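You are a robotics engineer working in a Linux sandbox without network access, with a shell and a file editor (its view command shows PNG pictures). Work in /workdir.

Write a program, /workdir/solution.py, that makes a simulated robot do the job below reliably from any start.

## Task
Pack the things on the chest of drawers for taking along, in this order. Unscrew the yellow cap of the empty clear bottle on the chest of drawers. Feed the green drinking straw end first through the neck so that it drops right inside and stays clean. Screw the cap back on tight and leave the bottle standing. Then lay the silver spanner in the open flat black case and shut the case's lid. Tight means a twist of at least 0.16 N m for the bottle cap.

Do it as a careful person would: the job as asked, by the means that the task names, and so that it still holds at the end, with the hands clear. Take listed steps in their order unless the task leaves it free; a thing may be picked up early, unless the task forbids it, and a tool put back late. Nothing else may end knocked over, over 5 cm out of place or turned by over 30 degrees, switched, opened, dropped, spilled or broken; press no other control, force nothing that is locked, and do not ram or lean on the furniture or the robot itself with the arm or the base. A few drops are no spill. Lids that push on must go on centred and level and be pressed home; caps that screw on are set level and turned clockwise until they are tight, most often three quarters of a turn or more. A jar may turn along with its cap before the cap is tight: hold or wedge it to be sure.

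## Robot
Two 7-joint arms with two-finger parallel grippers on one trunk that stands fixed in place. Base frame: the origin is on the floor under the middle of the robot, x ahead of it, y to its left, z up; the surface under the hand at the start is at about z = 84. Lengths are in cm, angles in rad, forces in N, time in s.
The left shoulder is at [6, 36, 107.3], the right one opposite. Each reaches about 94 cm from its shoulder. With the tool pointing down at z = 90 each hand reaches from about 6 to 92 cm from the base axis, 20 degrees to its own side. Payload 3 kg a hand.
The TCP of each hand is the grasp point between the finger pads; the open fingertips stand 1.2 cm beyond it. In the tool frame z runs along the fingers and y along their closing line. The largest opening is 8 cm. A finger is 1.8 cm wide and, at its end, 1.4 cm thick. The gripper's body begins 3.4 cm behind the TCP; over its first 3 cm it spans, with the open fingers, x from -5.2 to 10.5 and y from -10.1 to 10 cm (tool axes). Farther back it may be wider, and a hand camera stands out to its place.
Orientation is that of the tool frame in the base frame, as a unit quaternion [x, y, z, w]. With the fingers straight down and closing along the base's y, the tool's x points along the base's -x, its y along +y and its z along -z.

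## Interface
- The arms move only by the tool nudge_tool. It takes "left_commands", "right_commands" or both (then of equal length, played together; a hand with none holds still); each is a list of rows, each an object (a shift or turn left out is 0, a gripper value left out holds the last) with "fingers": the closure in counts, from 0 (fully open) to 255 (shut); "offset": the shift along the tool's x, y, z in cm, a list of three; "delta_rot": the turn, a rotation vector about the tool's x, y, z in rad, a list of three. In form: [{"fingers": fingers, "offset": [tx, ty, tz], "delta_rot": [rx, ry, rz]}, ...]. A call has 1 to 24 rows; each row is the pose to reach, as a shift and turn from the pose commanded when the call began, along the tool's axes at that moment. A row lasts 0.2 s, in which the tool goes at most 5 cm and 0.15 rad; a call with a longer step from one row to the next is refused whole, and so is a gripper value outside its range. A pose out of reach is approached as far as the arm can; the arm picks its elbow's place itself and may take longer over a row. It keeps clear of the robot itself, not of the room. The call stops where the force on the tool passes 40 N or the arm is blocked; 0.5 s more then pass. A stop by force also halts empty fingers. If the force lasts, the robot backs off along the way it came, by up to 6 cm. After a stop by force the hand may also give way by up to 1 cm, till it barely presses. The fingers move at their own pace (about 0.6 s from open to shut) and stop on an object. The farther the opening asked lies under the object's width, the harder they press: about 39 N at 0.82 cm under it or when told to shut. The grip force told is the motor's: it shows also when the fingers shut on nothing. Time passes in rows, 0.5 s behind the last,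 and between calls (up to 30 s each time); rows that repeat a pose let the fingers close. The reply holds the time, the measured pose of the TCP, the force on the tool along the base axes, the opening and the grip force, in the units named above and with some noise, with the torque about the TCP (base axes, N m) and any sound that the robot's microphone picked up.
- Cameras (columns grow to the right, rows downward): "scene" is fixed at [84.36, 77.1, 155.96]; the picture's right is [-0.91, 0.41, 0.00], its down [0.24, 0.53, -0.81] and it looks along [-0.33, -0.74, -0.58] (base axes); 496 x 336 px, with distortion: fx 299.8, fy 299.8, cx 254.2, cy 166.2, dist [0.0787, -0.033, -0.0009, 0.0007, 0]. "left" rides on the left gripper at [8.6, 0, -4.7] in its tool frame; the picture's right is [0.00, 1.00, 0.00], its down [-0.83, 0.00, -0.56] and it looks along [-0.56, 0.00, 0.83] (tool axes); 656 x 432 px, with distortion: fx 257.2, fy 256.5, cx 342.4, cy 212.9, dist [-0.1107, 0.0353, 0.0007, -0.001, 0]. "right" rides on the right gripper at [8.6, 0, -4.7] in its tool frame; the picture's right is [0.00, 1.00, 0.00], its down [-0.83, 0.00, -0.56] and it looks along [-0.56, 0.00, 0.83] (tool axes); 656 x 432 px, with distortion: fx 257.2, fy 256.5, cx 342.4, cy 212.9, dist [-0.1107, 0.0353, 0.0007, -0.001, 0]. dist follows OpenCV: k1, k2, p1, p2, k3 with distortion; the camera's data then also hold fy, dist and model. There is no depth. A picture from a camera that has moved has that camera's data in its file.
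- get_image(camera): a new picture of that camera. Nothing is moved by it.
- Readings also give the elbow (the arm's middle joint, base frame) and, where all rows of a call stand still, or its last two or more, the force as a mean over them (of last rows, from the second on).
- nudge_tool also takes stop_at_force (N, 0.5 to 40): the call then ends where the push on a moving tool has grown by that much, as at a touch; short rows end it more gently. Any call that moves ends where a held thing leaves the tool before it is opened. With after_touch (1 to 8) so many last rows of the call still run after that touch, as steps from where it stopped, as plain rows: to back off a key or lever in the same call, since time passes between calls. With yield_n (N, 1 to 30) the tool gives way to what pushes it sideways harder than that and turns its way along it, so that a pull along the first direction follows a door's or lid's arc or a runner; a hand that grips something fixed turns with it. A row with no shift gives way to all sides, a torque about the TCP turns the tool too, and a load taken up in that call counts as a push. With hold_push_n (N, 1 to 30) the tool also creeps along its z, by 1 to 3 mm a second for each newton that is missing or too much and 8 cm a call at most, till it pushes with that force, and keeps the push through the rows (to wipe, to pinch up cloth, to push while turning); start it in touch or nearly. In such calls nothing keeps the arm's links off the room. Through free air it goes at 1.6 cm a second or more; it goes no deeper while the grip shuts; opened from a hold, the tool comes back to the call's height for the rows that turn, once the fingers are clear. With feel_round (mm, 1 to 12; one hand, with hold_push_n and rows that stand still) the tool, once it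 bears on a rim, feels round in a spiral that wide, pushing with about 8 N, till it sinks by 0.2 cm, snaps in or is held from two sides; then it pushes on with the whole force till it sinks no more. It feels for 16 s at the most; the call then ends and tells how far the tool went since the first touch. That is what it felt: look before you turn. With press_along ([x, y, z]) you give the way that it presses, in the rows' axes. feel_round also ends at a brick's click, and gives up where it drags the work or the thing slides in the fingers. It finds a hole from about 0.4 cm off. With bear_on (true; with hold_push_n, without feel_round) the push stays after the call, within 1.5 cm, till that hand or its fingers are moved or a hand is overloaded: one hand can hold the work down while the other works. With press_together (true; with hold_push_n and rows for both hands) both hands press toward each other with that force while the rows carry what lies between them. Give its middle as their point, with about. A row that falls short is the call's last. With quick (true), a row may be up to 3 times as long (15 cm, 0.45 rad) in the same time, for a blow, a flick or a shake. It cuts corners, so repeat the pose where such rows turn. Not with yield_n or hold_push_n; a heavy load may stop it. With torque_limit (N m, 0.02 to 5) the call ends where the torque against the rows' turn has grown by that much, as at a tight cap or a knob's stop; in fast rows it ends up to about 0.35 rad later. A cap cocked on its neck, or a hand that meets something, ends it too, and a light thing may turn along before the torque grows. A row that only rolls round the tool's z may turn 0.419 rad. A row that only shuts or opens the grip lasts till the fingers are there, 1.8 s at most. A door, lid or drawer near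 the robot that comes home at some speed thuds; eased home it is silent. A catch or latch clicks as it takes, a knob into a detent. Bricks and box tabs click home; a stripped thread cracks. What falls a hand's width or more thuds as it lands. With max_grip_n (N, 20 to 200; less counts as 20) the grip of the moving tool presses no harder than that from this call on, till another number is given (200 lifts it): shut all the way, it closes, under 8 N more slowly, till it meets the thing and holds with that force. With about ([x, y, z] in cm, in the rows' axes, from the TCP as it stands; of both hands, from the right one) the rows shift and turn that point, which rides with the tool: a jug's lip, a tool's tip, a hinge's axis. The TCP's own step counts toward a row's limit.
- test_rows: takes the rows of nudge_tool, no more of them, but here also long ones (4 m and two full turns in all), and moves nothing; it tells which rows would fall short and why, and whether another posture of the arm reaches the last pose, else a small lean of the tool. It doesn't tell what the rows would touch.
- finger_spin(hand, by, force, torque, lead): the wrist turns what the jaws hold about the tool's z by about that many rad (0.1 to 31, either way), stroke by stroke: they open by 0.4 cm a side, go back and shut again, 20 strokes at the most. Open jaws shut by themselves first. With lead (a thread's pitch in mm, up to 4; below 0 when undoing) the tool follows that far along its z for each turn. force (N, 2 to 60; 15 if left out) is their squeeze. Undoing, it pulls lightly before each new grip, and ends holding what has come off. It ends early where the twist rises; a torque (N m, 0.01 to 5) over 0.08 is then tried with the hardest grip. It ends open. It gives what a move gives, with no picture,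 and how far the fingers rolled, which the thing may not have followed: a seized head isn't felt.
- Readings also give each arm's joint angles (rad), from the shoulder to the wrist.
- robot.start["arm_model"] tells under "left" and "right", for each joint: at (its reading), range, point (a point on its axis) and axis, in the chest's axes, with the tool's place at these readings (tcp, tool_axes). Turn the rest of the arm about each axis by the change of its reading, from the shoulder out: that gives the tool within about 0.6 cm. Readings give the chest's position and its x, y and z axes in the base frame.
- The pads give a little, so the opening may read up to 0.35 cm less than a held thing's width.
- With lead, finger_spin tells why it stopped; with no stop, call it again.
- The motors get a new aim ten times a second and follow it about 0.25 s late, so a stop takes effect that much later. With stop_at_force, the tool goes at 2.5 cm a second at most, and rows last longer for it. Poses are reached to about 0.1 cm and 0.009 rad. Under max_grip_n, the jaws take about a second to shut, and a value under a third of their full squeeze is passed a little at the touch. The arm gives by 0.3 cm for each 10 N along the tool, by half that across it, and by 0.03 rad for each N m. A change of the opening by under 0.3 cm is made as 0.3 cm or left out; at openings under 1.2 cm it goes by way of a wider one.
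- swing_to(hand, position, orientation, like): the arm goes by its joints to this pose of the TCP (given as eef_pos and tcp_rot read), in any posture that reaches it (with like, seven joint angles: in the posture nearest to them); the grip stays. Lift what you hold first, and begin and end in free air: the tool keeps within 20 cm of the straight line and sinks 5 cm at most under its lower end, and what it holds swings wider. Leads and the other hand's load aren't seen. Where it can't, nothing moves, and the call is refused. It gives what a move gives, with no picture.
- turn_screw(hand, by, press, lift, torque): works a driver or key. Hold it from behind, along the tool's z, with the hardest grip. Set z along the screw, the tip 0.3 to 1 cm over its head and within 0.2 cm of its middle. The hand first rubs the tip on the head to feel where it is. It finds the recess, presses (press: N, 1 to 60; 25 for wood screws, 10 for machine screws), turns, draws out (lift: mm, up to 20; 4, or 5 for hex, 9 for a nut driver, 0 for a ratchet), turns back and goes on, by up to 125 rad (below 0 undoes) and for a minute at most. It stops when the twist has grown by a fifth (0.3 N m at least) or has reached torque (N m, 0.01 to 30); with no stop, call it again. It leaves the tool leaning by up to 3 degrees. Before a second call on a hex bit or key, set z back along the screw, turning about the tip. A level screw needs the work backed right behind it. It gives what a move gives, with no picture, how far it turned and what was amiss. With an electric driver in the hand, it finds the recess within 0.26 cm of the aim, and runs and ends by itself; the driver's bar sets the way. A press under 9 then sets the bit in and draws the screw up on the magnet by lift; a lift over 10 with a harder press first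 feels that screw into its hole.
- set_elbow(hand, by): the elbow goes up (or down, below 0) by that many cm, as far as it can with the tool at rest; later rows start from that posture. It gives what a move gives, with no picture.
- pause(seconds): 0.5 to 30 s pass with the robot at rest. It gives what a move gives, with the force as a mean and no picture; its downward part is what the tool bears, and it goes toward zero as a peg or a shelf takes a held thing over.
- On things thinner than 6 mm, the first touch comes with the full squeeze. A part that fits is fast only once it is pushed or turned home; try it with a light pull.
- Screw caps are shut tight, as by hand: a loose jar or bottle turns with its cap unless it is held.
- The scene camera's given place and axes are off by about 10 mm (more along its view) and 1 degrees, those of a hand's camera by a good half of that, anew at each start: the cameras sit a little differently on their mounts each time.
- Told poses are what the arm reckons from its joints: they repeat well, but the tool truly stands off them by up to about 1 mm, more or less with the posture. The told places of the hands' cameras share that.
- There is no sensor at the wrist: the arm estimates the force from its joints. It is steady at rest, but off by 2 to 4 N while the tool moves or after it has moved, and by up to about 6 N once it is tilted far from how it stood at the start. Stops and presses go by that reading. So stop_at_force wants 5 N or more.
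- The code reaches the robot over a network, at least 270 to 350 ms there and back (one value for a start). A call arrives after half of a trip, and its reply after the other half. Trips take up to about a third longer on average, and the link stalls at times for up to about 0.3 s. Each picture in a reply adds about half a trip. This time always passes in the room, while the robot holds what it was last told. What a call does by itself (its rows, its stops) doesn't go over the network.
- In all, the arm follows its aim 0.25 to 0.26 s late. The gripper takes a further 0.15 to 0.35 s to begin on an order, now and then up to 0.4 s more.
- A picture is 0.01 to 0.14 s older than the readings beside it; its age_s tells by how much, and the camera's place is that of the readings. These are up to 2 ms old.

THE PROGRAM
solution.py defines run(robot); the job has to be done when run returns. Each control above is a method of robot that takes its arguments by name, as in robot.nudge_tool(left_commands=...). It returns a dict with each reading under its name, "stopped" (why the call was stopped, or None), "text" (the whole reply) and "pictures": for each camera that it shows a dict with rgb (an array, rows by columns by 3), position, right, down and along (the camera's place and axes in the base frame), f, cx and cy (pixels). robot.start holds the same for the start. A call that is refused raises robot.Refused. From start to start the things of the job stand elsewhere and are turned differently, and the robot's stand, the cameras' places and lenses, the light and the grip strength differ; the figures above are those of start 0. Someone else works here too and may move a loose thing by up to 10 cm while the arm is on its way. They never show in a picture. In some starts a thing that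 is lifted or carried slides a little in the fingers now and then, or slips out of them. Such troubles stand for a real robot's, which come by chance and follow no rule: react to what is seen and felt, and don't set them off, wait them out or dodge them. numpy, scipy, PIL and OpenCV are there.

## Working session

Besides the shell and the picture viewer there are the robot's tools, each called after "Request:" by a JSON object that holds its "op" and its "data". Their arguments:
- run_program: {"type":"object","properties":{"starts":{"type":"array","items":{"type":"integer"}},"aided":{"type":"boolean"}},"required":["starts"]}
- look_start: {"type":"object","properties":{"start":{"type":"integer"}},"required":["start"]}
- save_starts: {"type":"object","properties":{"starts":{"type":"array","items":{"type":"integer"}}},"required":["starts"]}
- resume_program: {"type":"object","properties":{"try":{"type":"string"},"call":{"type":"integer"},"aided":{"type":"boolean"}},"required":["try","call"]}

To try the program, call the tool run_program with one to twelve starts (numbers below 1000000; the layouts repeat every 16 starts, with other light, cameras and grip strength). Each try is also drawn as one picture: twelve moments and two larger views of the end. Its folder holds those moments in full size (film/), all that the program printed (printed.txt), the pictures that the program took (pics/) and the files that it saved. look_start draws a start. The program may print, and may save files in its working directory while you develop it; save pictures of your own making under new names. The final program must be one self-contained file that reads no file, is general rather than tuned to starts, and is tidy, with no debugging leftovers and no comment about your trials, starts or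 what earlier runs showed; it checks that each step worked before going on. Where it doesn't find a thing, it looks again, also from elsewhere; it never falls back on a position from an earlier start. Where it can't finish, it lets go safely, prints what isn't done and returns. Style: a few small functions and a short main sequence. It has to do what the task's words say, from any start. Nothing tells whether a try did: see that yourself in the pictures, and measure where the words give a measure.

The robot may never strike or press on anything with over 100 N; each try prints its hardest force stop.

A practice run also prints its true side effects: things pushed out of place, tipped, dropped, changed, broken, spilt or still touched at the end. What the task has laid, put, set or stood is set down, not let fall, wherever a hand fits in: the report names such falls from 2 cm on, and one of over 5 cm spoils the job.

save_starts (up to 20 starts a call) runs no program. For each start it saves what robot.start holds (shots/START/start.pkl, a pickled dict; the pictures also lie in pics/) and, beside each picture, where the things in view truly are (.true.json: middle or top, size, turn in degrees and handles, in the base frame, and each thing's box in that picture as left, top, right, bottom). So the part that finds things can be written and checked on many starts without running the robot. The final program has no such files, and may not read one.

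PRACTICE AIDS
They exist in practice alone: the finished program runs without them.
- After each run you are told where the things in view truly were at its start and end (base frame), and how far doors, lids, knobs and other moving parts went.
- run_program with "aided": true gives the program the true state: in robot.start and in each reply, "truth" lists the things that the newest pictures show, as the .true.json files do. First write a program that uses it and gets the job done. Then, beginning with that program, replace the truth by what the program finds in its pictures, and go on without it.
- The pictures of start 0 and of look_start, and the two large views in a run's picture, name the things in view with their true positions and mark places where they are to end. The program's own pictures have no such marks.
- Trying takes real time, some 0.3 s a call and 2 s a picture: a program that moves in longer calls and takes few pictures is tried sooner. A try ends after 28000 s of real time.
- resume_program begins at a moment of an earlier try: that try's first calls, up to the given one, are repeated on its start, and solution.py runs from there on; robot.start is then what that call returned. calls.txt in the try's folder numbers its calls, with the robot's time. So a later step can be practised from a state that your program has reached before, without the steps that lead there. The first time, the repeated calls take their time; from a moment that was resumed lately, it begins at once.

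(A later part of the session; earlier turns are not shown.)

```bash
cd /workdir && wc -l src/*.py && cat src/a_geo.py src/b_arm.py
```

```text
  238 src/a_geo.py
  200 src/b_arm.py
  232 src/c_see.py
  139 src/d_cell.py
  144 src/e_ways.py
  325 src/f_job.py
 1278 total
"""Put a straw into a bottle and a spanner into a case, with two arms.

The left hand holds the bottle while the right one works the cap. Lengths are in cm, in the base frame.
The place of a thing on the chest of drawers is (x, y, heading).
"""
import itertools
from collections import namedtuple
from functools import cached_property, partial

import cv2
import numpy as np
from scipy.ndimage import map_coordinates
from scipy.optimize import least_squares
from scipy.spatial.transform import Rotation as Rot

UP = np.array([0., 0., 1.])
RNG = np.random.default_rng(0)

TOP = 84.0
CHEST = np.array([22.2, 39.5])
CASE = np.array([9.5, 6.25])
RIM, LID_LENGTH, LID_DEPTH, LID_OPEN = TOP + 3.4, 12.5, 1.5, np.radians(115)
NECK, CAP = TOP + 22.4, TOP + 21.95
STRAW_LENGTH, SPANNER_LENGTH = 21.4, 13.9
FINGERTIP = 1.2


class Trouble(Exception):
    """A step did not go as it should."""


def check(condition, words):
    if not condition:
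        raise Trouble(words)


# ---------------------------------------------------------------- geometry

def norm(v):
    return np.linalg.norm(v, axis=-1)


def unit(v):
    return np.asarray(v, float) / norm(v)[..., None]


def flat(heading):
    return np.stack([np.cos(heading), np.sin(heading), 0. * heading], -1)


def bearing(v):
    return np.arctan2(v[..., 1], v[..., 0])


def at(place, z):
    return np.array([place[0], place[1], z])


def frame(z, x):
    """Axes with this z, and with their x as near to the given one as can be."""
    y = unit(np.cross(z, x))
    z = unit(z) + 0 * y
    return np.stack([np.cross(y, z), y, z], -1)


def yawed(heading):
    return frame(UP, flat(heading))


def turned(axis, angle):
    return Rot.from_rotvec(np.multiply(axis, angle)).as_matrix()


def pose(pos, rot):
    matrix = np.eye(4)
    matrix[:3, 3], matrix[:3, :3] = pos, rot
    return matrix


def shifted(poses, by):
    return poses + pose(by, np.eye(3)) - np.eye(4)


def stand(place):
    """Takes poses from a thing's own frame to the base frame."""
    return pose(at(place, 0), yawed(place[2]))


def leaning(heading, lean):
    """Tool axes: the fingers lean from straight down toward a heading, with the camera behind and below them."""
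    return frame(np.sin(lean) * flat(heading) - np.cos(lean) * UP, -np.cos(lean) * flat(heading) - np.sin(lean) * UP)


def grid(*values):
    return np.array(list(itertools.product(*values)), float)


def placed(points, places):
    """Where the (x, y) points of a model lie when it stands at each of these places."""
    x, y, heading = np.moveaxis(places, -1, 0)[..., None]
    c, s = np.cos(heading), np.sin(heading)
    return np.stack([x + c * points[:, 0] - s * points[:, 1], y + s * points[:, 0] + c * points[:, 1]], -1)


def climb(score, starts, step, keep=6, rounds=14, tries=40):
    """Improve the best starts by ever smaller random steps; gives the best result and its score."""
    values = np.concatenate([score(part) for part in np.array_split(starts, 1 + len(starts) // 4000)])
    best = starts[np.argsort(-values)[:keep]]
    for shrink in .75 ** np.arange(rounds):
        noise = RNG.normal(size=(len(best), tries, starts.shape[1]))
        noise[:, 0] = 0
        trial = best[:, None] + shrink * np.multiply(step, noise)
        values = score(trial.reshape(-1, starts.shape[1])).reshape(len(best), tries)
        best = trial[np.arange(len(best)), values.argmax(1)]
    return best[values.max(1).argmax()], values.max()


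# ---------------------------------------------------------------- shapes of the things

def solid(centre, half=(0, 0, 0), radius=0., axes=np.eye(3)):
    """A box, grown all round by a radius."""
    return np.array(centre, float), np.array(half, float), radius, axes


def gap(centres, radii, solids):
    """The least distance between a set of balls and the solids."""
    least = np.full(centres.shape[:-2], 99.)
    for centre, half, radius, axes in solids:
        over = np.abs((centres - centre) @ axes) - half
        distance = norm(np.maximum(over, 0)) + np.minimum(over.max(-1), 0)
        least = np.minimum(least, (distance - radii - radius).min(-1))
    return least


def chest_solids(place):
    """The chest, the wall behind it and the hooks high on that wall."""
    axes = yawed(place[2])
    wall = at(place, 0) + (CHEST[0] + 2) * axes[:, 0]
    return [solid(at(place, TOP / 2), (*CHEST, TOP / 2), 0, axes),
            solid(wall + axes @ [50, 0, 100], (50, 200, 200), 0, axes),
            solid(wall + 141 * UP, (7, 200, 7), 0, axes)]


def fan_solids(place):
    """The fan's foot and head, and the socket on the wall near it."""
    axes = yawed(place[2])
    return [solid(at(place, TOP), (7, 7, 1), 4, axes), solid(at(place, TOP + 26.5), radius=18),
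            solid(at(place, TOP + 20) + 21 * axes[:, 0], (4.5, 23, 5), 0, axes)]


def bottle_solids(place):
    return [solid(at(place, TOP + 8.5), (0, 0, 8), 3.2), solid(at(place, NECK - 3), (0, 0, 2), 1.7)]


def lid_frame(place, angle):
    """The middle of the hinge, and axes along the hinge, out to the lid's edge and into the lid."""
    along, back, _ = yawed(place[2]).T
    out = np.sin(angle) * UP - np.cos(angle) * back
    return at(place, RIM) + 6.4 * back, np.stack([along, out, np.cross(along, out)], -1)


def lid_solids(place, angle):
    hinge, axes = lid_frame(place, angle)
    return [solid(hinge + axes @ [0, LID_LENGTH / 2, -LID_DEPTH / 2], (CASE[0], LID_LENGTH / 2, LID_DEPTH / 2), 0, axes)]


def tray_solids(place):
    axes = yawed(place[2])
    walls = [((side * (CASE[0] - .2), 0, 0), (.2, CASE[1], 3.4)) for side in (1, -1)]
    walls += [((0, side * (CASE[1] - .2), 0), (CASE[0], .2, 3.4)) for side in (1, -1)]
    return [solid(at(place, TOP) + axes @ centre, half, 0, axes) for centre, half in walls]


def rod_solids(place, length, radius):
    return [solid(at(place, TOP), (length / 2, 0, 0), radius, yawed(place[2]))]


TRUNK = [solid((0, 0, 110), (0, 0, 50), 6), solid((4, 0, 70), (14, 50, 4))]
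HAND = np.array([(0, y, z, 2.15) for y in np.linspace(-8.2, 8.2, 7) for z in (-5.5, -8.6)]
                + [(-4.2, 0, -6.2, 2.1), (9.3, 0, -6.3, 2.5), (5.5, 0, -8.3, 1.4), (0, 7, -12.5, 2.5),
                   (0, -7, -12.5, 2.5), (0, 0, -13.5, 4.8), (0, 0, -19, 5), (0, 0, -25, 5)])
LINK_RADII = np.array([9, 10, 7, 6.5, 5, 5, 5, 5.5, 5.5])


def finger_balls(width):
    return np.array([(0, side * (width / 2 + r), z, r) for side in (1, -1) for z, r in ((.45, .72), (-1, 1), (-2.5, 1.25))])


def carried(balls, poses):
    """Centres and radii of balls that ride with a tool."""
    return poses[..., None, :3, 3] + balls[:, :3] @ poses[..., :3, :3].swapaxes(-1, -2), balls[:, 3]


# ---------------------------------------------------------------- kinematics

class Chain:
    """The joints of an arm; every method takes many postures at once."""

    def __init__(self, model, origin):
        self.rest = np.array(model['at'])
        self.low, self.high = np.array(model['range']).T
        self.points = np.array([*model['point'], model['tcp']]) + origin
        self.axes = unit(np.array(model['axis']))
        self.tool = Rot.from_matrix(np.transpose(model['tool_axes'])).as_matrix()
        self.skew = np.cross(np.eye(3), self.axes[:, None])

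    def forward(self, q):
        """The tool's pose, and the joints' points and axes."""
        change = (q - self.rest)[..., None, None]
        turns = np.eye(3) + np.sin(change) * self.skew + (1 - np.cos(change)) * (self.skew @ self.skew)
        rot, pos, points, axes = np.eye(3), self.points[0] + np.zeros(q.shape[:-1] + (3,)), [], []
        for i, link in enumerate(np.diff(self.points, axis=0)):
            rot = rot @ turns[..., i, :, :]
            points.append(pos)
            axes.append(rot @ self.axes[i])
            pos = pos + rot @ link
        tool = np.eye(4) + np.zeros(q.shape[:-1] + (1, 1))
        tool[..., :3, 3], tool[..., :3, :3] = pos, rot @ self.tool
        return tool, np.stack(points, -2), np.stack(axes, -2)

    def inverse(self, poses, q, steps, margin):
        """Postures near q for these tool poses, and which of them get there."""
        for _ in range(steps):
            tool, points, axes = self.forward(q)
            turn = Rot.from_matrix(poses[..., :3, :3] @ tool[:, :3, :3].swapaxes(1, 2)).as_rotvec()
            error = np.hstack([(poses - tool)[:, :3, 3] / 30, turn])
            jacobian = np.concatenate([np.cross(axes, tool[:, None, :3, 3] - points) / 30, axes], -1)
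            aim = error * np.minimum(1, .5 / (norm(error) + 1e-9))[:, None]
            move = jacobian @ np.linalg.solve(jacobian.swapaxes(1, 2) @ jacobian + 2e-3 * np.eye(6), aim[..., None])
            q = np.clip(q + move[..., 0], self.low + margin, self.high - margin)
        return q, norm(error) < 5e-3

    def link_balls(self, q):
        tool, points, axes = self.forward(q)
        shoulder, elbow, wrist, side = points[..., 0, :], points[..., 3, :], points[..., 5, :], axes[..., 5, :]
        back = unit(elbow - wrist)
        forearm = [wrist + b * back + s * side for b, s in ((28, 0), (20, 0), (16, 8), (8, 8), (0, 8), (0, 0))]
        return np.stack([(shoulder + elbow) / 2, elbow, *forearm, (wrist + tool[..., :3, :] @ [0, 0, -20.7, 1]) / 2], -2), LINK_RADII


# ---------------------------------------------------------------- arms

NOTHING = np.zeros((0, 4))
Choice = namedtuple('Choice', 'index postures room')


class Arm:
    def __init__(self, cell, side):
        self.cell, self.side = cell, side
        self.chain = Chain(cell.read['arm_model'][side], np.array(cell.read['chest position']))
        self.shoulder = self.chain.points[1]
        self.mount = np.zeros(6)
        self.holds, self.load = None, NOTHING
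        self.opening, self.retreat = 8., []

    def reading(self, name):
        return np.array(self.cell.read[f'{self.side}_{name}'])

    pos = property(lambda self: self.reading('eef_pos'))
    pose = property(lambda self: pose(self.pos, Rot.from_quat(self.reading('tcp_rot')).as_matrix()))
    q = property(lambda self: self.reading('joint angles'))
    width = property(lambda self: float(self.reading('width')))

    def balls(self, q):
        """Balls that cover the arm, its hand and its load in this posture."""
        hand = carried(np.vstack([HAND, finger_balls(self.width), self.load]), self.chain.forward(q)[0])
        return [np.concatenate(parts) for parts in zip(hand, self.chain.link_balls(q))]

    def solids(self, q):
        return [solid(centre, radius=radius) for centre, radius in zip(*self.balls(q))]

    def reaches(self, poses):
        local = np.einsum('...i,...ij->...j', self.shoulder - poses[..., :3, 3], poses[..., :3, :3])
        return np.hypot(local[..., 2] + 21, norm(local[..., :2]) - 8.8) < 71.3

    def hand_room(self, poses, solids, fingers):
        """The room round the hand; the fingers and their load need less of it."""
        body = gap(*carried(HAND, poses), [*solids, solid(self.shoulder - 15 * UP, (0, 0, 15), 10)])
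        tips = gap(*carried(fingers, poses), solids)
        return np.minimum(body, np.where(tips < 0, tips, tips + 2))

    def plan(self, paths, costs, solids, width, enough=3.):
        """Choose one of many tool paths, and postures for it; None if none can be followed."""
        index = np.flatnonzero(self.reaches(paths).all(1))
        room = np.zeros(len(paths))
        room[index] = np.minimum(self.hand_room(paths[index], solids, finger_balls(width)).min(1), enough)
        index = np.array([i for i in np.argsort(costs - room) if room[i] > .2][:90], int)
        if not len(index):
            return None
        seeds = self.chain.rest + RNG.normal(size=(max(5, 60 // len(index)), len(index), 7)) * [.7, .5, .7, .5, 1.5, .8, 1.5]
        seeds[0] = self.q
        index = np.tile(index, len(seeds))
        q, reached = self.chain.inverse(paths[index, 0], seeds.reshape(-1, 7), 45, .15)
        postures = [q]
        for k in range(1, paths.shape[1]):
            q, good = self.chain.inverse(paths[index, k], q, 8, .05)
            postures.append(q)
            reached &= good
        postures = np.stack(postures, 1)
        room = np.minimum(room[index], gap(*self.chain.link_balls(postures), solids).min(1))
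        slack = np.minimum(postures - self.chain.low, self.chain.high - postures).min((1, 2))
        effort = .25 * np.abs(postures[:, 0] - self.q).sum(1) + .3 * np.abs(postures[:, 0] - self.chain.rest)[:, :5].sum(1)
        score = np.where(reached & (room > .2), room + 6 * np.minimum(slack, .4) - effort - costs[index], -np.inf)
        best = score.argmax()
        return Choice(index[best], postures[best], room[best]) if np.isfinite(score[best]) else None

    def route(self, goal, solids):
        """Postures from here to the goal, and those among them at which the way bends."""
        start, fingers = self.q, np.vstack([finger_balls(self.width), self.load])

        def postures(ways):
            knots = np.clip(ways.reshape(-1, 2, 7), self.chain.low + .1, self.chain.high - .1).swapaxes(0, 1)
            knots = [start + 0 * knots[0], *knots, goal + 0 * knots[0]]
            return np.concatenate([knots[0][:, None]] + [np.linspace(a, b, 9, axis=1)[:, 1:] for a, b in zip(knots, knots[1:])], 1)

        def room(q):
            return np.minimum(self.hand_room(self.chain.forward(q)[0], solids, fingers), gap(*self.chain.link_balls(q), solids))

        def lack(q):
            free = room(q)
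            need = np.minimum(free[:, :1] + 5 * norm(q - start), free[:, -1:] + 5 * norm(q - goal)).clip(max=3.5)
            outside = self.cell.overhang(self.chain.forward(q)[0][..., :3, 3]) * bool(self.holds)
            return np.maximum(need - free, 0).max(1) + .2 * (outside.max(1) - outside[:, [0, -1]].max(1))

        def score(ways):
            q = postures(ways)
            return -lack(q) - .6 * norm(np.diff(q, axis=1)).sum(1)

        straight = np.linspace(start, goal, 4)[1:3].reshape(1, 14)
        if lack(postures(straight))[0] < .5:
            return postures(straight)[0], [24]
        for count in (80, 300, 600):
            bends = RNG.normal(size=(count, 7)) * np.linspace(0, .6 + count / 600, count)[:, None]
            way = postures(climb(score, straight + np.tile(bends, 2), .2, keep=2 + count // 150, rounds=5, tries=16)[0])
            free = room(way)[0]
            if free.min() > min(free[0], free[-1], 1.5) - .5:
                return way[0], [8, 16, 24]
        raise Trouble(f'there is no free way for the {self.side} arm')

    def travel(self, goal):
        """Go through free air to a posture, by the joints where the arm agrees, else in short straight lines."""
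        if np.abs(goal - self.q).max() < .02:
            return
        postures, bends = self.route(goal, self.cell.solids(self))
        here = 0
        while here < bends[-1]:
            bend = min(k for k in bends if k > here)
            for here in sorted({min(here + n, bend) for n in (24, 12, 6, 3)}, reverse=True):
                if self.swing(postures[here]):
                    break
            else:
                self.move(self.chain.forward(postures[here])[0])

    def swing(self, q):
        tool = self.chain.forward(q)[0]
        try:
            reply = self.cell.call('swing_to', hand=self.side, position=tool[:3, 3].tolist(),
                                   orientation=Rot.from_matrix(tool[:3, :3]).as_quat().tolist(), like=q.tolist())
        except self.cell.robot.Refused:
            return False
        check(not reply['stopped'], reply['stopped'])
        return True

    def move(self, *path, step=2.5, fingers=None, **options):
        """Go in straight lines through these poses; gives the last reply."""
        poses = []
        for a, b in zip([self.pose, *path], path):
            shift, turn = (b - a)[:3, 3], Rot.from_matrix(b[:3, :3] @ a[:3, :3].T).as_rotvec()
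            shares = np.linspace(0, 1, int(max(norm(shift) / step, norm(turn) / .12)) + 2)[1:]
            poses += [pose(a[:3, 3] + share * shift, turned(turn, share) @ a[:3, :3]) for share in shares]
        grip = {} if fingers is None else {'fingers': fingers}
        for first in range(0, len(poses), 24):
            rows = [{'offset': row[:3, 3].tolist(), 'delta_rot': Rot.from_matrix(row[:3, :3]).as_rotvec().tolist(), **grip}
                    for row in np.linalg.inv(self.pose) @ poses[first:first + 24]]
            reply = self.cell.call('nudge_tool', **{f'{self.side}_commands': rows}, **options)
            if reply['stopped']:
                check('stop_at_force' in options and 'force' in reply['stopped'], reply['stopped'])
                break
        return reply

    def lift(self, by, **options):
        return self.move(shifted(self.pose, by * UP), **options)

    def touch(self, depth, force=5):
        """Go down slowly; tells whether something was met on the way."""
        return bool(self.lift(-depth, step=.2, stop_at_force=force)['stopped'])

    def grip(self, closure, force=200):
        self.cell.call('nudge_tool', **{f'{self.side}_commands': [{'fingers': closure}]}, max_grip_n=force)
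        return self.width

    def take(self, name, load):
        self.holds, self.load, self.retreat = name, load, []

    def withdraw(self):
        """Go back out the way the hand came in."""
        path, self.retreat = self.retreat, []
        if path:
            self.move(*path)

    def let_go(self):
        self.holds, self.load = None, NOTHING
        self.grip(closure_for(self.opening))
        self.withdraw()

    def picture(self):
        return self.cell.picture(self.side)

    def look(self, target, sides=0., rise=1.1, roll=0., distance=36., avoid=()):
        """Bring the camera near one of these sides of a point, height angle, roll and distance; take a picture."""
        wishes = grid(bearing(self.shoulder - target) + np.resize(sides, 300), [rise], [roll], [distance])
        misses = RNG.normal(size=(300, 4)) * np.linspace(0, 2.5, 300)[:, None]
        paths = np.array([[camera_pose(target, *view)] for view in wishes + misses * [.4, .17, .4, distance / 10]])
        costs = 2.5 * norm(misses) + .5 * self.cell.overhang(paths[:, 0, :3, 3]) * bool(self.holds)
        choice = self.plan(paths, costs, [*self.cell.solids(self), *avoid], self.width, enough=4)
        check(choice, f'there is no place for the {self.side} camera')
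        self.travel(choice.postures[0])
        return self.picture()

    def park(self):
        """Get out of the other arm's way."""
        places = grid((20, 30), (40, 50, 60), (128, 138), (-.8, 0, .8))
        paths = np.array([[pose((x, y * np.sign(self.shoulder[1]), z), leaning(heading, 0.))] for x, y, z, heading in places])
        if norm(paths[:, 0, :3, 3] - self.pos).min() > 2:
            choice = self.plan(paths, .1 * (places[:, 0] - places[:, 1]), self.cell.solids(self), self.width, enough=10)
            check(choice, f'there is no place to park the {self.side} arm')
            self.travel(choice.postures[0])


def closure_for(width):
    return round(255 * (1 - width / 8))


def camera_pose(target, heading, rise, roll, distance):
    """The tool pose in which the hand's camera looks at a point."""
    camera = leaning(heading + np.pi, np.pi / 2 - rise)
    rot = turned(camera[:, 2], roll) @ camera @ frame(np.array([-.56, 0, .83]), np.array([1., 0, 0])).T
    return pose(target - distance * camera[:, 2] - rot @ [8.6, 0, -4.7], rot)
```

```bash
cd /workdir && cat src/c_see.py src/d_cell.py
```

```text
# ---------------------------------------------------------------- pictures

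def ramp(value, low, high):
    return np.clip((value - low) / (high - low), 0, 1)


class View:
    """A picture with its camera; mount is the camera's turn and shift from where it is said to sit."""

    def __init__(self, picture, mount, robot_balls):
        self.rgb, self.mount, self.robot_balls = picture['rgb'], mount, robot_balls
        self.told_eye = np.array(picture['position'])
        self.told_axes = Rot.from_matrix(np.transpose([picture['right'], picture['down'], picture['along']])).as_matrix()
        self.lens = np.array([[picture['f'], 0, picture['cx']], [0, picture['fy'], picture['cy']], [0, 0, 1]])
        self.dist = np.array(picture['dist'])
        self.wood = np.array([62., 51., 47.])
        self.cues = {}

    eye = property(lambda self: self.told_eye + self.told_axes @ self.mount[3:])
    axes = property(lambda self: self.told_axes @ turned(self.mount[:3], 1))

    def pixels(self, points):
        local = (points - self.eye) @ self.axes
        xy = local[..., :2] / np.maximum(local[..., 2:], .1)
        square = np.minimum((xy ** 2).sum(-1, keepdims=True), 4)
        k1, k2, p1, p2 = self.dist[:4]
        xy = xy * (1 + k1 * square + k2 * square ** 2 + 2 * (xy @ [p2, p1])[..., None]) + square * [p2, p1]
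        return xy * self.lens.diagonal()[:2] + self.lens[:2, 2]

    def own_rays(self, pixels):
        xy = cv2.undistortPointsIter(np.float64(pixels).reshape(-1, 1, 2), self.lens, self.dist, None, None, (3, 30, 1e-6))
        return unit(np.insert(xy[:, 0], 2, 1, axis=1))

    def rays(self, cue):
        """Directions in which a cue shows."""
        rows, columns = np.nonzero(self.cue(cue) > .5)
        return self.own_rays(np.c_[columns, rows]) @ self.axes.T if len(rows) else np.zeros((0, 3))

    def sample(self, image, points):
        return map_coordinates(image, np.moveaxis(self.pixels(points), -1, 0)[::-1], order=1)

    @cached_property
    def free(self):
        """1 where the robot is not in the picture."""
        height, width = self.rgb.shape[:2]
        rays = self.own_rays(grid(np.arange(1.5, height, 4), np.arange(1.5, width, 4))[:, ::-1]) @ self.told_axes.T
        toward, radii = self.robot_balls[0] - self.told_eye, self.robot_balls[1] + .3
        outside = norm(toward) > radii + 1
        hidden = (rays @ toward[outside].T > np.sqrt(norm(toward[outside]) ** 2 - radii[outside] ** 2)).any(1)
        return cv2.resize(np.float32(~hidden).reshape(height // 4, width // 4), (width, height))

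    @cached_property
    def features(self):
        grey = cv2.createCLAHE(3, (6, 4)).apply(cv2.cvtColor(self.rgb, cv2.COLOR_RGB2GRAY))
        sift = cv2.SIFT_create(1500, contrastThreshold=.015, enable_precise_upscale=True)
        points, marks = sift.detectAndCompute(grey, np.uint8(self.free > .9))
        return self.own_rays([p.pt for p in points]), np.sqrt(marks / marks.sum(1, keepdims=True))

    def learn_wood(self, chest):
        """Take the colour of the chest's top in this picture as the measure of all colours."""
        points = np.insert(placed(grid(np.arange(-21, 21), np.arange(-38, 38)), chest), 2, TOP, axis=1)
        points = points[self.sample(self.free * self.cue('brown'), points) > .5]
        if len(points) > 100:
            self.wood = np.array([np.median(self.sample(np.float32(self.rgb[..., i]), points)) for i in range(3)])
        self.cues = {}

    def cue(self, name):
        if name not in self.cues:
            smooth = cv2.GaussianBlur(np.float32(self.rgb), (0, 0), 1.5 if name in ('brown', 'black') else .6)
            self.cues[name] = np.float32(CUES[name](*np.log((smooth + 4) / (self.wood + 4)).transpose(2, 0, 1)))
        return self.cues[name]


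CUES = {
    'brown': lambda r, g, b: ramp(r - b, -.2, -.1) * ramp(r - b, .4, .3) * ramp(g, .7, .4) * ramp(g, -.7, -.5),
    'blue': lambda r, g, b: ramp(b - r, .4, .7),
    'white': lambda r, g, b: ramp(np.minimum(r, b), .3, .7),
    'black': lambda r, g, b: ramp(r, -.1, -.4) * ramp(b - r, .7, .5) * ramp(b - r, .07, .19),
    'yellow': lambda r, g, b: ramp(np.minimum(r, g) - b, .35, .65) * ramp(r - g, .45, .3),
    'green': lambda r, g, b: ramp(g - np.maximum(r, b), .15, .45),
    'greenish': lambda r, g, b: ramp(g - np.maximum(r, b), .04, .14),
    'steel': lambda r, g, b: (np.maximum(ramp(b - r, .08, .4), ramp(b, .15, .7)) * ramp(g - np.maximum(r, b), .25, .1)
                              * (1 - CUES['black'](r, g, b))),
    'pale': lambda r, g, b: (r + g) / 2,
}


def calibrate(views):
    """The mount that makes the rays to the same marks in a hand's pictures meet."""
    pairs = []
    for (i, a), (j, b) in itertools.combinations(enumerate(views), 2):
        for best, second in cv2.BFMatcher().knnMatch(a.features[1], b.features[1], k=2):
            if best.distance < .8 * second.distance:
                pairs.append((i, j, a.features[0][best.queryIdx], b.features[0][best.trainIdx]))
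    check(len(pairs) > 50, 'the pictures have too little in common')
    first, second, rays_a, rays_b = map(np.array, zip(*pairs))
    told_axes, told_eyes = np.array([v.told_axes for v in views]), np.array([v.told_eye for v in views])

    def misses(mount):
        axes, eyes = told_axes @ turned(mount[:3], 1), told_eyes + told_axes @ mount[3:]
        a, b = np.einsum('nij,nj->ni', axes[first], rays_a), np.einsum('nij,nj->ni', axes[second], rays_b)
        base = unit(eyes[second] - eyes[first])
        return 257 * (np.cross(base, a) * b).sum(1) / np.hypot(norm(np.cross(base, a)), norm(np.cross(base, b)))

    mount, usual = np.zeros(6), np.array([.01] * 3 + [1] * 3)
    for pixels in (8, 3, 1, .5):
        near = np.abs(misses(mount)) < 4 * pixels
        fit = least_squares(lambda m: np.r_[misses(m)[near], .3 * m / usual], mount, loss='cauchy', f_scale=pixels, x_scale=usual)
        mount = fit.x
    return mount, (.5 * np.sqrt(np.linalg.inv(fit.jac.T @ fit.jac).diagonal()) / usual).max()


# ---------------------------------------------------------------- finding things

def layer(views, cue, z, ticks):
    """What the views show of a cue on a level plane, sharp and blurred."""
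    points = np.stack([*np.meshgrid(*ticks, indexing='ij'), np.full((len(ticks[0]), len(ticks[1])), z)], -1)
    total, seen = .003, .01
    for view in views:
        shown = cv2.remap(np.dstack([view.cue(cue) * view.free, view.free]), np.float32(view.pixels(points)), None, cv2.INTER_LINEAR)
        total, seen = total + shown[..., 0], seen + shown[..., 1]
    return total / seen, cv2.GaussianBlur(total / seen, (0, 0), 3)


def flat_score(model, fine, views, places):
    """A function that scores a level model at places like these.

    A model is a list of (cue, height, groups of points, weight); of each, the group that shows the cue most counts.
    """
    reach = max(norm(part[2][0]).max() for part in model) + 3
    low, high = places[:, :2].min(0) - reach, places[:, :2].max(0) + reach
    ticks = [np.arange(a, b, fine) for a, b in zip(low, high)]
    layers = {key: layer(views, *key, ticks) for key in {part[:2] for part in model}}

    def score(blurred, trial):
        def shown(image, points):
            return map_coordinates(image, np.moveaxis(placed(points, trial) - low, -1, 0) / fine, order=1, mode='nearest').mean(-1)

        return sum(weight * np.max([shown(layers[cue, z][blurred], points) for points in groups], 0)
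                   for cue, z, groups, weight in model)

    return score


def refine(score, places, step):
    """Search with the blurred score, again along the best place's heading, and then near it with the sharp score."""
    step = np.array(step)
    for slide in (10, 0):
        best = climb(partial(score, True), places, 1.5 * step, rounds=6, tries=20)[0]
        noise = RNG.normal(size=(200, 3)) * np.linspace(0, 1, 200)[:, None]
        places = best + step * noise + np.outer(RNG.normal(size=200), slide * step[0] * flat(best[2])) * bool(step[2])
    return climb(partial(score, False), places, step / 2, keep=2, rounds=9)


def outline(half, count):
    along = np.linspace(-1, 1, count)
    return np.vstack([grid(along, (-1, 1)), grid((-1, 1), along[1:-1])]) * half


def ring(radius, count=16):
    return radius * flat(np.arange(count) * 2 * np.pi / count)[:, :2]


def rod_model(cue, length, shaft, head, flank):
    along, end = np.linspace(-1, 1, 13) * (length / 2 - 2), length / 2 * np.array([1, -1])
    parts = [([grid(along, (-shaft, shaft))], .7), ([grid(along[::2], (side,)) for side in (-flank, flank)], -.7),
             ([grid(np.outer(end, 1 - np.array([.6, 1.4, 2.4]) / length).ravel(), (-head, head))], .3),
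             ([grid(end * (1 + .8 / length), (-head, head))], -.3)]
    return [(cue, TOP + .35, groups, weight) for groups, weight in parts]


CHEST_MODEL = [('brown', TOP, [outline(CHEST - 1, 12)], 1), ('brown', TOP, [outline(CHEST + 1, 12)], -.7),
               ('brown', TOP, [grid(range(-18, 19, 6), range(-35, 36, 7))], 3),
               ('blue', TOP, [grid(CHEST[0] + np.array([3, 6]), range(-36, 37, 8))], 1)]
FAN_MODEL = [('white', TOP + 2, [np.vstack([ring(9), ring(5, 8)])], 1), ('white', TOP + 2, [ring(13)], -.6)]
STRAW_MODEL = rod_model('green', STRAW_LENGTH, .12, .12, .9)
SPANNER_MODEL = rod_model('steel', SPANNER_LENGTH, .3, .75, 1.6)
BODY = np.array([(2.5, 3.15, 0), (4, 3.15, 0), (6, 3.15, 0), (8.5, 3.15, 0), (10.5, 3.03, 0), (12, 3.03, 0), (14, 3.17, 0),
                 (15.5, 3.17, -.06), (16.8, 3, -.2), (18, 2.7, -.35), (19, 2.25, -.55), (19.8, 1.7, -.7)]) + [TOP, 0, 0]
RIM_SLOPES = -np.array([0, .12, .25, .45, .7, 1.1, 1.7, 2.6])
CAP_EDGES = np.vstack([grid([CAP + .75], [1.55], RIM_SLOPES), grid([CAP - .75], [1.55], -RIM_SLOPES)])
NECK_EDGES = grid([NECK], [1.3], RIM_SLOPES)
BOX_EDGES = np.array([p for p in grid(*[(-1, -.4, .4, 1)] * 2, (-1, 1)) if np.abs(p[:2]).max() == 1])


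def round_score(views, cue, gain, profile, blurred, places):
    """How much more of a cue shows just inside an upright round thing than just outside.

    Its profile is a list of (height, radius, slope).
    """
    height, radius, slope = profile.T
    total, seen = 0, len(profile) / 2
    for view in views:
        toward = view.eye[:2] - places[:, :2]
        cosine = (radius + slope * (view.eye[2] - height)) / norm(toward)[:, None]
        around = bearing(toward)[:, None] + np.multiply.outer([1, -1], np.arccos(np.clip(cosine, -1, 1)))
        edge = places[:, None] * [1, 1, 0] + radius[:, None] * flat(around) + height[:, None] * UP
        outward = (.5 if blurred else .12) * unit(flat(around) - slope[:, None] * UP)
        weight = view.sample(view.free, edge) * (np.abs(cosine) < 1)
        step = np.tanh(gain * (view.sample(view.cue(cue), edge - outward) - view.sample(view.cue(cue), edge + outward)))
        total, seen = total + (weight * np.maximum(step, -.3 * step)).sum((0, 2)), seen + weight.sum((0, 2))
    return total / seen


def bottle_score(views, capped, blurred, places):
    top = ('yellow', 1.5, CAP_EDGES) if capped else ('pale', 2.5, NECK_EDGES)
    return .6 * round_score(views, 'pale', 2.5, BODY, blurred, places) + .4 * round_score(views, *top, blurred, places)


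def case_score(views, lid, blurred, places):
    """How much blacker it is just inside the case's outline than just outside."""
    boxes = [solid((0, 0, TOP + 1.7), (*CASE, 1.7)), *lid_solids(np.zeros(3), lid)]
    margin = 1.2 if blurred else .3
    inner = np.vstack([centre + (BOX_EDGES * np.maximum(half - margin, 0)) @ axes.T for centre, half, _, axes in boxes])
    outer = np.vstack([centre + (BOX_EDGES * (half + margin)) @ axes.T for centre, half, _, axes in boxes])
    rot, origin = yawed(places[:, 2]), places * [1, 1, 0]
    totals, seen = np.zeros((2, len(places))), np.full((2, len(places)), 3.)
    for view in views:
        eye = np.einsum('ni,nij->nj', view.eye - origin, rot)[:, None]
        beside = True
        for centre, half, _, axes in boxes:
            start, way = (eye - centre) @ axes, (outer - eye) @ axes + 1e-9
            spread = (half + margin / 2) / np.abs(way)
            beside = beside & ((-start / way - spread).max(-1) > (-start / way + spread).min(-1))
        for i, (points, counts) in enumerate(((inner, 1), (outer, beside))):
            points = origin[:, None] + points @ rot.swapaxes(1, 2)
            weight = view.sample(view.free, points) * counts
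            totals[i] += (weight * (view.sample(view.cue('black'), points) - .5)).sum(1)
            seen[i] += weight.sum(1)
    return totals[0] / seen[0] - totals[1] / seen[1]


# ---------------------------------------------------------------- the work place

# How a thing is searched for: the least score that counts, the spacing and headings of the first tries, the later steps.
Kind = namedtuple('Kind', 'sure spacing headings step')
KINDS = {'bottle': Kind(.33, .8, [0], (.3, .3, 0)), 'case': Kind(.45, 3, range(0, 360, 15), (.8, .8, .08)),
         'straw': Kind(.45, 1.2, range(0, 180, 9), (.45, .45, .04)), 'spanner': Kind(.42, 1.2, range(0, 180, 9), (.45, .45, .06))}
SURVEY = [(0, .75, 0, 38), (.8, .95, 0, 38), (0, 1.4, .8, 42), (0, 1.15, 0, 33), (0, 1.4, -.8, 42), (-.8, .95, 0, 38)]


class Cell:
    """The robot, its latest readings, and the places where the things were last seen."""

    def __init__(self, robot):
        self.robot, self.read = robot, dict(robot.start)
        self.arms = self.left, self.right = Arm(self, 'left'), Arm(self, 'right')
        self.mounts = {'left': self.left.mount, 'right': self.right.mount, 'scene': np.zeros(6)}
        self.places, self.sounds = {}, ''
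        self.capped, self.fed, self.lid = True, False, LID_OPEN
        self.home = self.work_spot = None

    def call(self, control, **arguments):
        reply = getattr(self.robot, control)(**arguments)
        self.read.update(reply)
        self.sounds += str(reply.get('heard', ''))
        return reply

    def view(self, camera, reply):
        balls = [np.concatenate(parts) for parts in zip(*(arm.balls(arm.q) for arm in self.arms))]
        view = View(reply['pictures'][camera], self.mounts[camera], balls)
        if 'chest' in self.places:
            view.learn_wood(self.places['chest'])
        return view

    def picture(self, camera):
        return self.view(camera, self.call('get_image', camera=camera))

    def things(self, *skip):
        shapes = {'chest': chest_solids, 'fan': fan_solids, 'bottle': bottle_solids,
                  'unseen': lambda place: [solid(at(place, TOP), (*CHEST, 23), 0, yawed(place[2]))],
                  'straw': lambda place: rod_solids(place, STRAW_LENGTH, .7),
                  'spanner': lambda place: rod_solids(place, SPANNER_LENGTH - 2, 1),
                  'case': lambda place: tray_solids(place) * ('tray' not in skip) + lid_solids(place, self.lid) * ('lid' not in skip)}
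        skip += tuple(arm.holds for arm in self.arms if arm.holds != 'bottle')
        return [part for name, shape in shapes.items() if name in self.places and name not in skip
                for part in shape(self.places[name])]

    def solids(self, arm, *skip):
        other = self.other(arm)
        return self.things(*skip) + TRUNK + other.solids(other.q) * (other.side not in skip)

    def other(self, arm):
        return self.right if arm is self.left else self.left

    def overhang(self, points, margin=4.):
        """How far points lie outside the chest's top, less a margin."""
        chest = self.places['chest']
        local = (points[..., :2] - chest[:2]) @ yawed(chest[2])[:2, :2]
        return norm(np.maximum(np.abs(local) - CHEST + margin, 0))

    def anywhere(self, spacing, headings=(0,)):
        """Places all over the chest's top."""
        local = grid(np.arange(1 - CHEST[0], CHEST[0], spacing), np.arange(1 - CHEST[1], CHEST[1], spacing), headings)
        return np.c_[placed(local, self.places['chest']), local[:, 2]]

    def scorer(self, name, views, places):
        if name in ('straw', 'spanner'):
            return flat_score(STRAW_MODEL if name == 'straw' else SPANNER_MODEL, .15, views, places)
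        return partial(case_score, views, self.lid) if name == 'case' else partial(bottle_score, views, self.capped)

    def search(self, arm, name, views=()):
        """Find a thing anywhere on the top, looking from one side after another until it is seen for sure."""
        views, kind = list(views), KINDS[name]
        places = self.anywhere(kind.spacing, np.radians(kind.headings))
        target = self.places.get(name, self.places['chest'])
        for wish in [*SURVEY[::-1], None]:
            if len(views) > 2:
                place, score = refine(self.scorer(name, views, places), places, kind.step)
                if score > kind.sure:
                    self.places[name] = place
                    return
                target = self.places['chest']
            check(wish, f'the {name} is not to be seen')
            views.append(arm.look(at(target, TOP), *wish))

    def confirm(self, name, views):
        """Correct a thing's place by the views; False if they do not show it there, or show it better nearby."""
        last, kind = self.places[name], KINDS[name]
        places = self.anywhere(kind.spacing, np.radians(kind.headings))
        places = np.vstack([last, places[norm(places[:, :2] - last[:2]) < 13]])
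        score = self.scorer(name, views, places)
        pull = {'bottle': .3, 'case': .06}.get(name, .02) * np.array([1, 1, 50])
        place, _ = climb(lambda trial: score(False, trial) - (trial - last) ** 2 @ pull,
                         last + kind.step * RNG.normal(size=(200, 3)), np.divide(kind.step, 2), keep=2, rounds=9)
        here, (rival, there) = score(False, place[None])[0], refine(score, places, kind.step)
        if here < .6 * kind.sure or (there > max(here + .05, kind.sure) and norm(rival[:2] - place[:2]) > 1.5):
            return False
        self.places[name] = place
        return True

    def look_again(self, arm, name, views=None):
        """Make sure that a thing is still in its place, from other sides too if there is any doubt."""
        last, posture = self.places[name], arm.q
        if not self.confirm(name, views or [arm.picture()]):
            self.search(arm, name)
            change = self.places[name] - last
            check(norm(change[:2]) < 1.5 and abs(np.sin(change[2])) < .15, f'the {name} has moved')
            arm.travel(posture)


def find_furniture(cell, views):
    places = grid(range(10, 101, 4), range(-70, 71, 4), np.radians(range(-96, 97, 6)))
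    chest, score = refine(flat_score(CHEST_MODEL, .5, views, places), places, (1.5, 1.5, .035))
    check(score > 2, 'the chest of drawers is not in view')
    for view in views:
        view.learn_wood(chest)
    cell.places.update(chest=chest, unseen=chest)
    places = cell.anywhere(2)
    cell.places['fan'] = at(refine(flat_score(FAN_MODEL, .5, views, places), places, (1.5, 1.5, 0))[0], chest[2])


def survey(cell):
    """Look over the chest with each hand, set its camera right, and find the things."""
    first = {camera: cell.picture(camera) for camera in cell.mounts}
    find_furniture(cell, list(first.values()))
    views = []
    for arm in (cell.right, cell.left):
        cell.other(arm).park()
        away = at(cell.places['chest'] - arm.shoulder, 0)
        target = at(arm.shoulder, TOP) + min(norm(away) - 8, 80) * unit(away)
        own = [first[arm.side]] + [arm.look(target, *wish) for wish in SURVEY]
        arm.mount[:], doubt = calibrate(own)
        check(doubt < .5, f'the {arm.side} camera could not be set right')
        views += own
    find_furniture(cell, views)
    for name in KINDS:
        cell.search(cell.left, name, views)
    del cell.places['unseen']
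```

```bash
cd /workdir && cat src/e_ways.py
```

```text
# ---------------------------------------------------------------- ways to get at the things

# Paths of the tool in the frame of a thing, with a cost each. The hand looks at the thing from the first poses.
Ways = namedtuple('Ways', 'thing paths costs width skip')
HEADINGS = np.radians(range(0, 360, 15))
CAP_GRIP, STRAW_DROP = TOP + 22.5, TOP + 23.7


def ways(thing, options, width=8., skip=()):
    paths, costs = zip(*options)
    return Ways(thing, np.array(paths), np.array(costs, float), width, skip)


def raised(tool, *heights):
    return [shifted(tool, height * UP) for height in heights]


def cap_ways(holder=0.):
    """Straight down on the bottle, with the camera best across the heading of the hand that holds it."""
    return ways('bottle', [(raised(pose(CAP_GRIP * UP, leaning(heading, 0.)), 6.5, 4, 1.5), 3 * np.cos(heading - holder) ** 2)
                           for heading in HEADINGS])


def hold_ways():
    options = []
    for heading, lean in grid(HEADINGS, np.radians([90, 80, 70])):
        tool = pose((TOP + 14) * UP - .4 * flat(heading), leaning(heading, lean))
        options.append(([shifted(tool, up * UP - back * flat(heading)) for back, up in ((11, 3), (6, .5), (0, 0))], 3 * np.cos(lean)))
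    return ways('bottle', options, skip=('bottle',))


def carry_ways(track):
    """Take the bottle by its top, carry it just over the chest along the track, and draw back."""
    options = []
    for heading, lean, roll in grid(HEADINGS, np.radians([0, 20, 40, 60, 80]), (0, np.pi)):
        tool = pose((CAP + .1 + .4 * np.cos(lean)) * UP, leaning(heading, lean) @ turned(UP, roll))
        back = UP / 3 - tool[:3, 2]
        carry = [shifted(tool, point + 1.3 * UP) for point in track]
        options.append(([shifted(tool, 8 * back), shifted(tool, 3.5 * back), tool, *carry, shifted(carry[-1], 5 * back)], 2 * lean + roll / 3))
    return ways('bottle', options, skip=('bottle',))


def pick_pose(along, heading, lean):
    """The fingertips just over the top, astride a thing that lies along x."""
    rot = leaning(heading, lean)
    return pose((along, 0, TOP + .1 + .9 * abs(np.sin(lean))) - FINGERTIP * rot[:, 2], rot)


def straw_ways():
    options = []
    for end, inward, turn, lean in grid((0, np.pi), (2.5, 5, 8), (0, np.pi), (0, -.25, .25, -.5, .5)):
        tool = pick_pose((inward - STRAW_LENGTH / 2) * np.cos(end), end + turn, lean)
        options.append((raised(tool, 12, 4, 0), .4 * inward + turn / 3 + 4 * abs(lean)))
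    return ways('straw', options, 2.5, ('straw',))


def feed_pose(tip, direction, heading, height):
    """The tool pose that hangs a straw, given in the tool's frame, straight over the neck with its tip at this height."""
    rot = frame(-UP, flat(heading)) @ frame(direction, UP).T
    return pose(height * UP - rot @ tip, rot)


def feed_ways(tip=(-19, 0, 1), direction=(-1, 0, 0), headings=HEADINGS):
    tools = [feed_pose(np.array(tip), np.array(direction), heading, NECK) for heading in headings]
    return ways('bottle', [(raised(tool, 4.5, -8, STRAW_DROP + 2 * abs(direction[2]) - tool[2, 3]), 0) for tool in tools], .6)


def spanner_ways(lean):
    options = [(raised(pick_pose(along, heading, lean), 12, 4, 0), abs(along)) for along, heading in grid((0, -1.5, 1.5), (0, np.pi))]
    return ways('spanner', options, 3.3, ('spanner',))


def lay_ways(lean, along):
    """Into the case, tipped away from its lid; along is where the fingers are on the spanner."""
    options = []
    for heading, tip, x, y, turn in grid((0, np.pi), np.radians([15, 20, 25]), (-1, 0, 1), (-.6, -1.2, -1.8), (-.25, 0, .25)):
        tool = pose((x, y, TOP + 1.8), turned((1, 0, 0), tip) @ yawed(turn)) @ shifted(pick_pose(along * np.cos(heading), heading, lean), -TOP * UP)
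        options.append(([shifted(tool, (0, -2, 13)), shifted(tool, (0, 0, 4)), tool], 3 * tip + .4 * abs(x) + 2 * abs(turn)))
    return ways('case', options, 1.8, ('spanner',))


def lid_ways(angle):
    """Come behind the lid with shut fingertips and follow its arc."""
    lids = [lid_frame(np.zeros(3), a) for a in np.linspace(angle, np.radians(15), 7)]
    options = []
    for (out, behind), along, (heading, lean), roll in itertools.product(
            ((10, 2), (11.5, 3), (12.4, 2.6)), (-7.5, -4, 0, 4, 7.5), [(0., 0.), *grid(HEADINGS[::3], (.3, .6, 1))], HEADINGS[::6]):
        rot = leaning(heading, lean) @ turned(UP, roll)
        tips = [(along, out, -LID_DEPTH - behind)] + [(along, 10.3, -LID_DEPTH - 1)] * 6
        path = [pose(hinge + axes @ tip - .3 * rot[:, 2], rot) for (hinge, axes), tip in zip(lids, tips)]
        entry = [shifted(path[0], back * unit(UP / 2 - rot[:, 2])) for back in (9, 5.5, 3, 1.5)]
        options.append((entry + path, .15 * abs(along) + 1.5 * lean))
    found, lid = ways('case', options, 0., ('lid', 'spanner')), lid_solids(np.zeros(3), angle)
    clear = gap(*carried(np.vstack([HAND, finger_balls(0)]), found.paths[:, :5]), lid).min(1) > .7
    return found._replace(paths=found.paths[clear], costs=found.costs[clear])


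def pull_ways():
    """Draw the case forward by the inside of its front wall."""
    options = []
    for heading, lean in grid(HEADINGS, (0, .3)):
        tool = shifted(pick_pose(0, heading, lean), (0, -2.5, 1.7))
        options.append((raised(tool, 12, 5, 0) + [shifted(tool, (0, -6.5, up)) for up in (0, 5)], 6 * lean + 3 * np.cos(heading) ** 2))
    return ways('case', options, 0., ('tray', 'spanner'))


def press_ways():
    options = []
    for heading, lean in grid(HEADINGS, (0, .3, .6)):
        tool = shifted(pick_pose(0, heading, lean), (0, -4.3, RIM + LID_DEPTH - TOP))
        options.append((raised(tool, 12, 4), 6 * lean))
    return ways('case', options, 0.)


def choose(cell, arm, options, alone=False):
    """Plan one of the ways; alone leaves the other arm out of account."""
    solids = cell.solids(arm, *options.skip, *('left', 'right') * alone)
    return arm.plan(stand(cell.places[options.thing]) @ options.paths, options.costs, solids, options.width)


def free_arm(cell, *needs):
    """An empty hand that can follow one of each of these ways, with the other arm parked; or None."""
    for arm in (cell.right, cell.left):
        if not arm.holds and all(choose(cell, arm, options, alone=True) for options in needs):
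            cell.other(arm).park()
            return arm
    return None


def approach(cell, arm, options):
    """Go toward a thing, looking at it twice more on the way; gives the rest of the path."""
    choice = arm and (choose(cell, arm, options) or choose(cell, arm, options))
    check(choice, f'no hand can get at the {options.thing}')
    path = options.paths[choice.index]
    arm.travel(choice.postures[0])
    arm.opening = options.width
    for tool in path[:2]:
        arm.move(stand(cell.places[options.thing]) @ tool, fingers=None if arm.holds else closure_for(options.width))
        cell.look_again(arm, options.thing)
    path = stand(cell.places[options.thing]) @ path
    arm.retreat = [path[1], path[0]]
    return path[2:]
```

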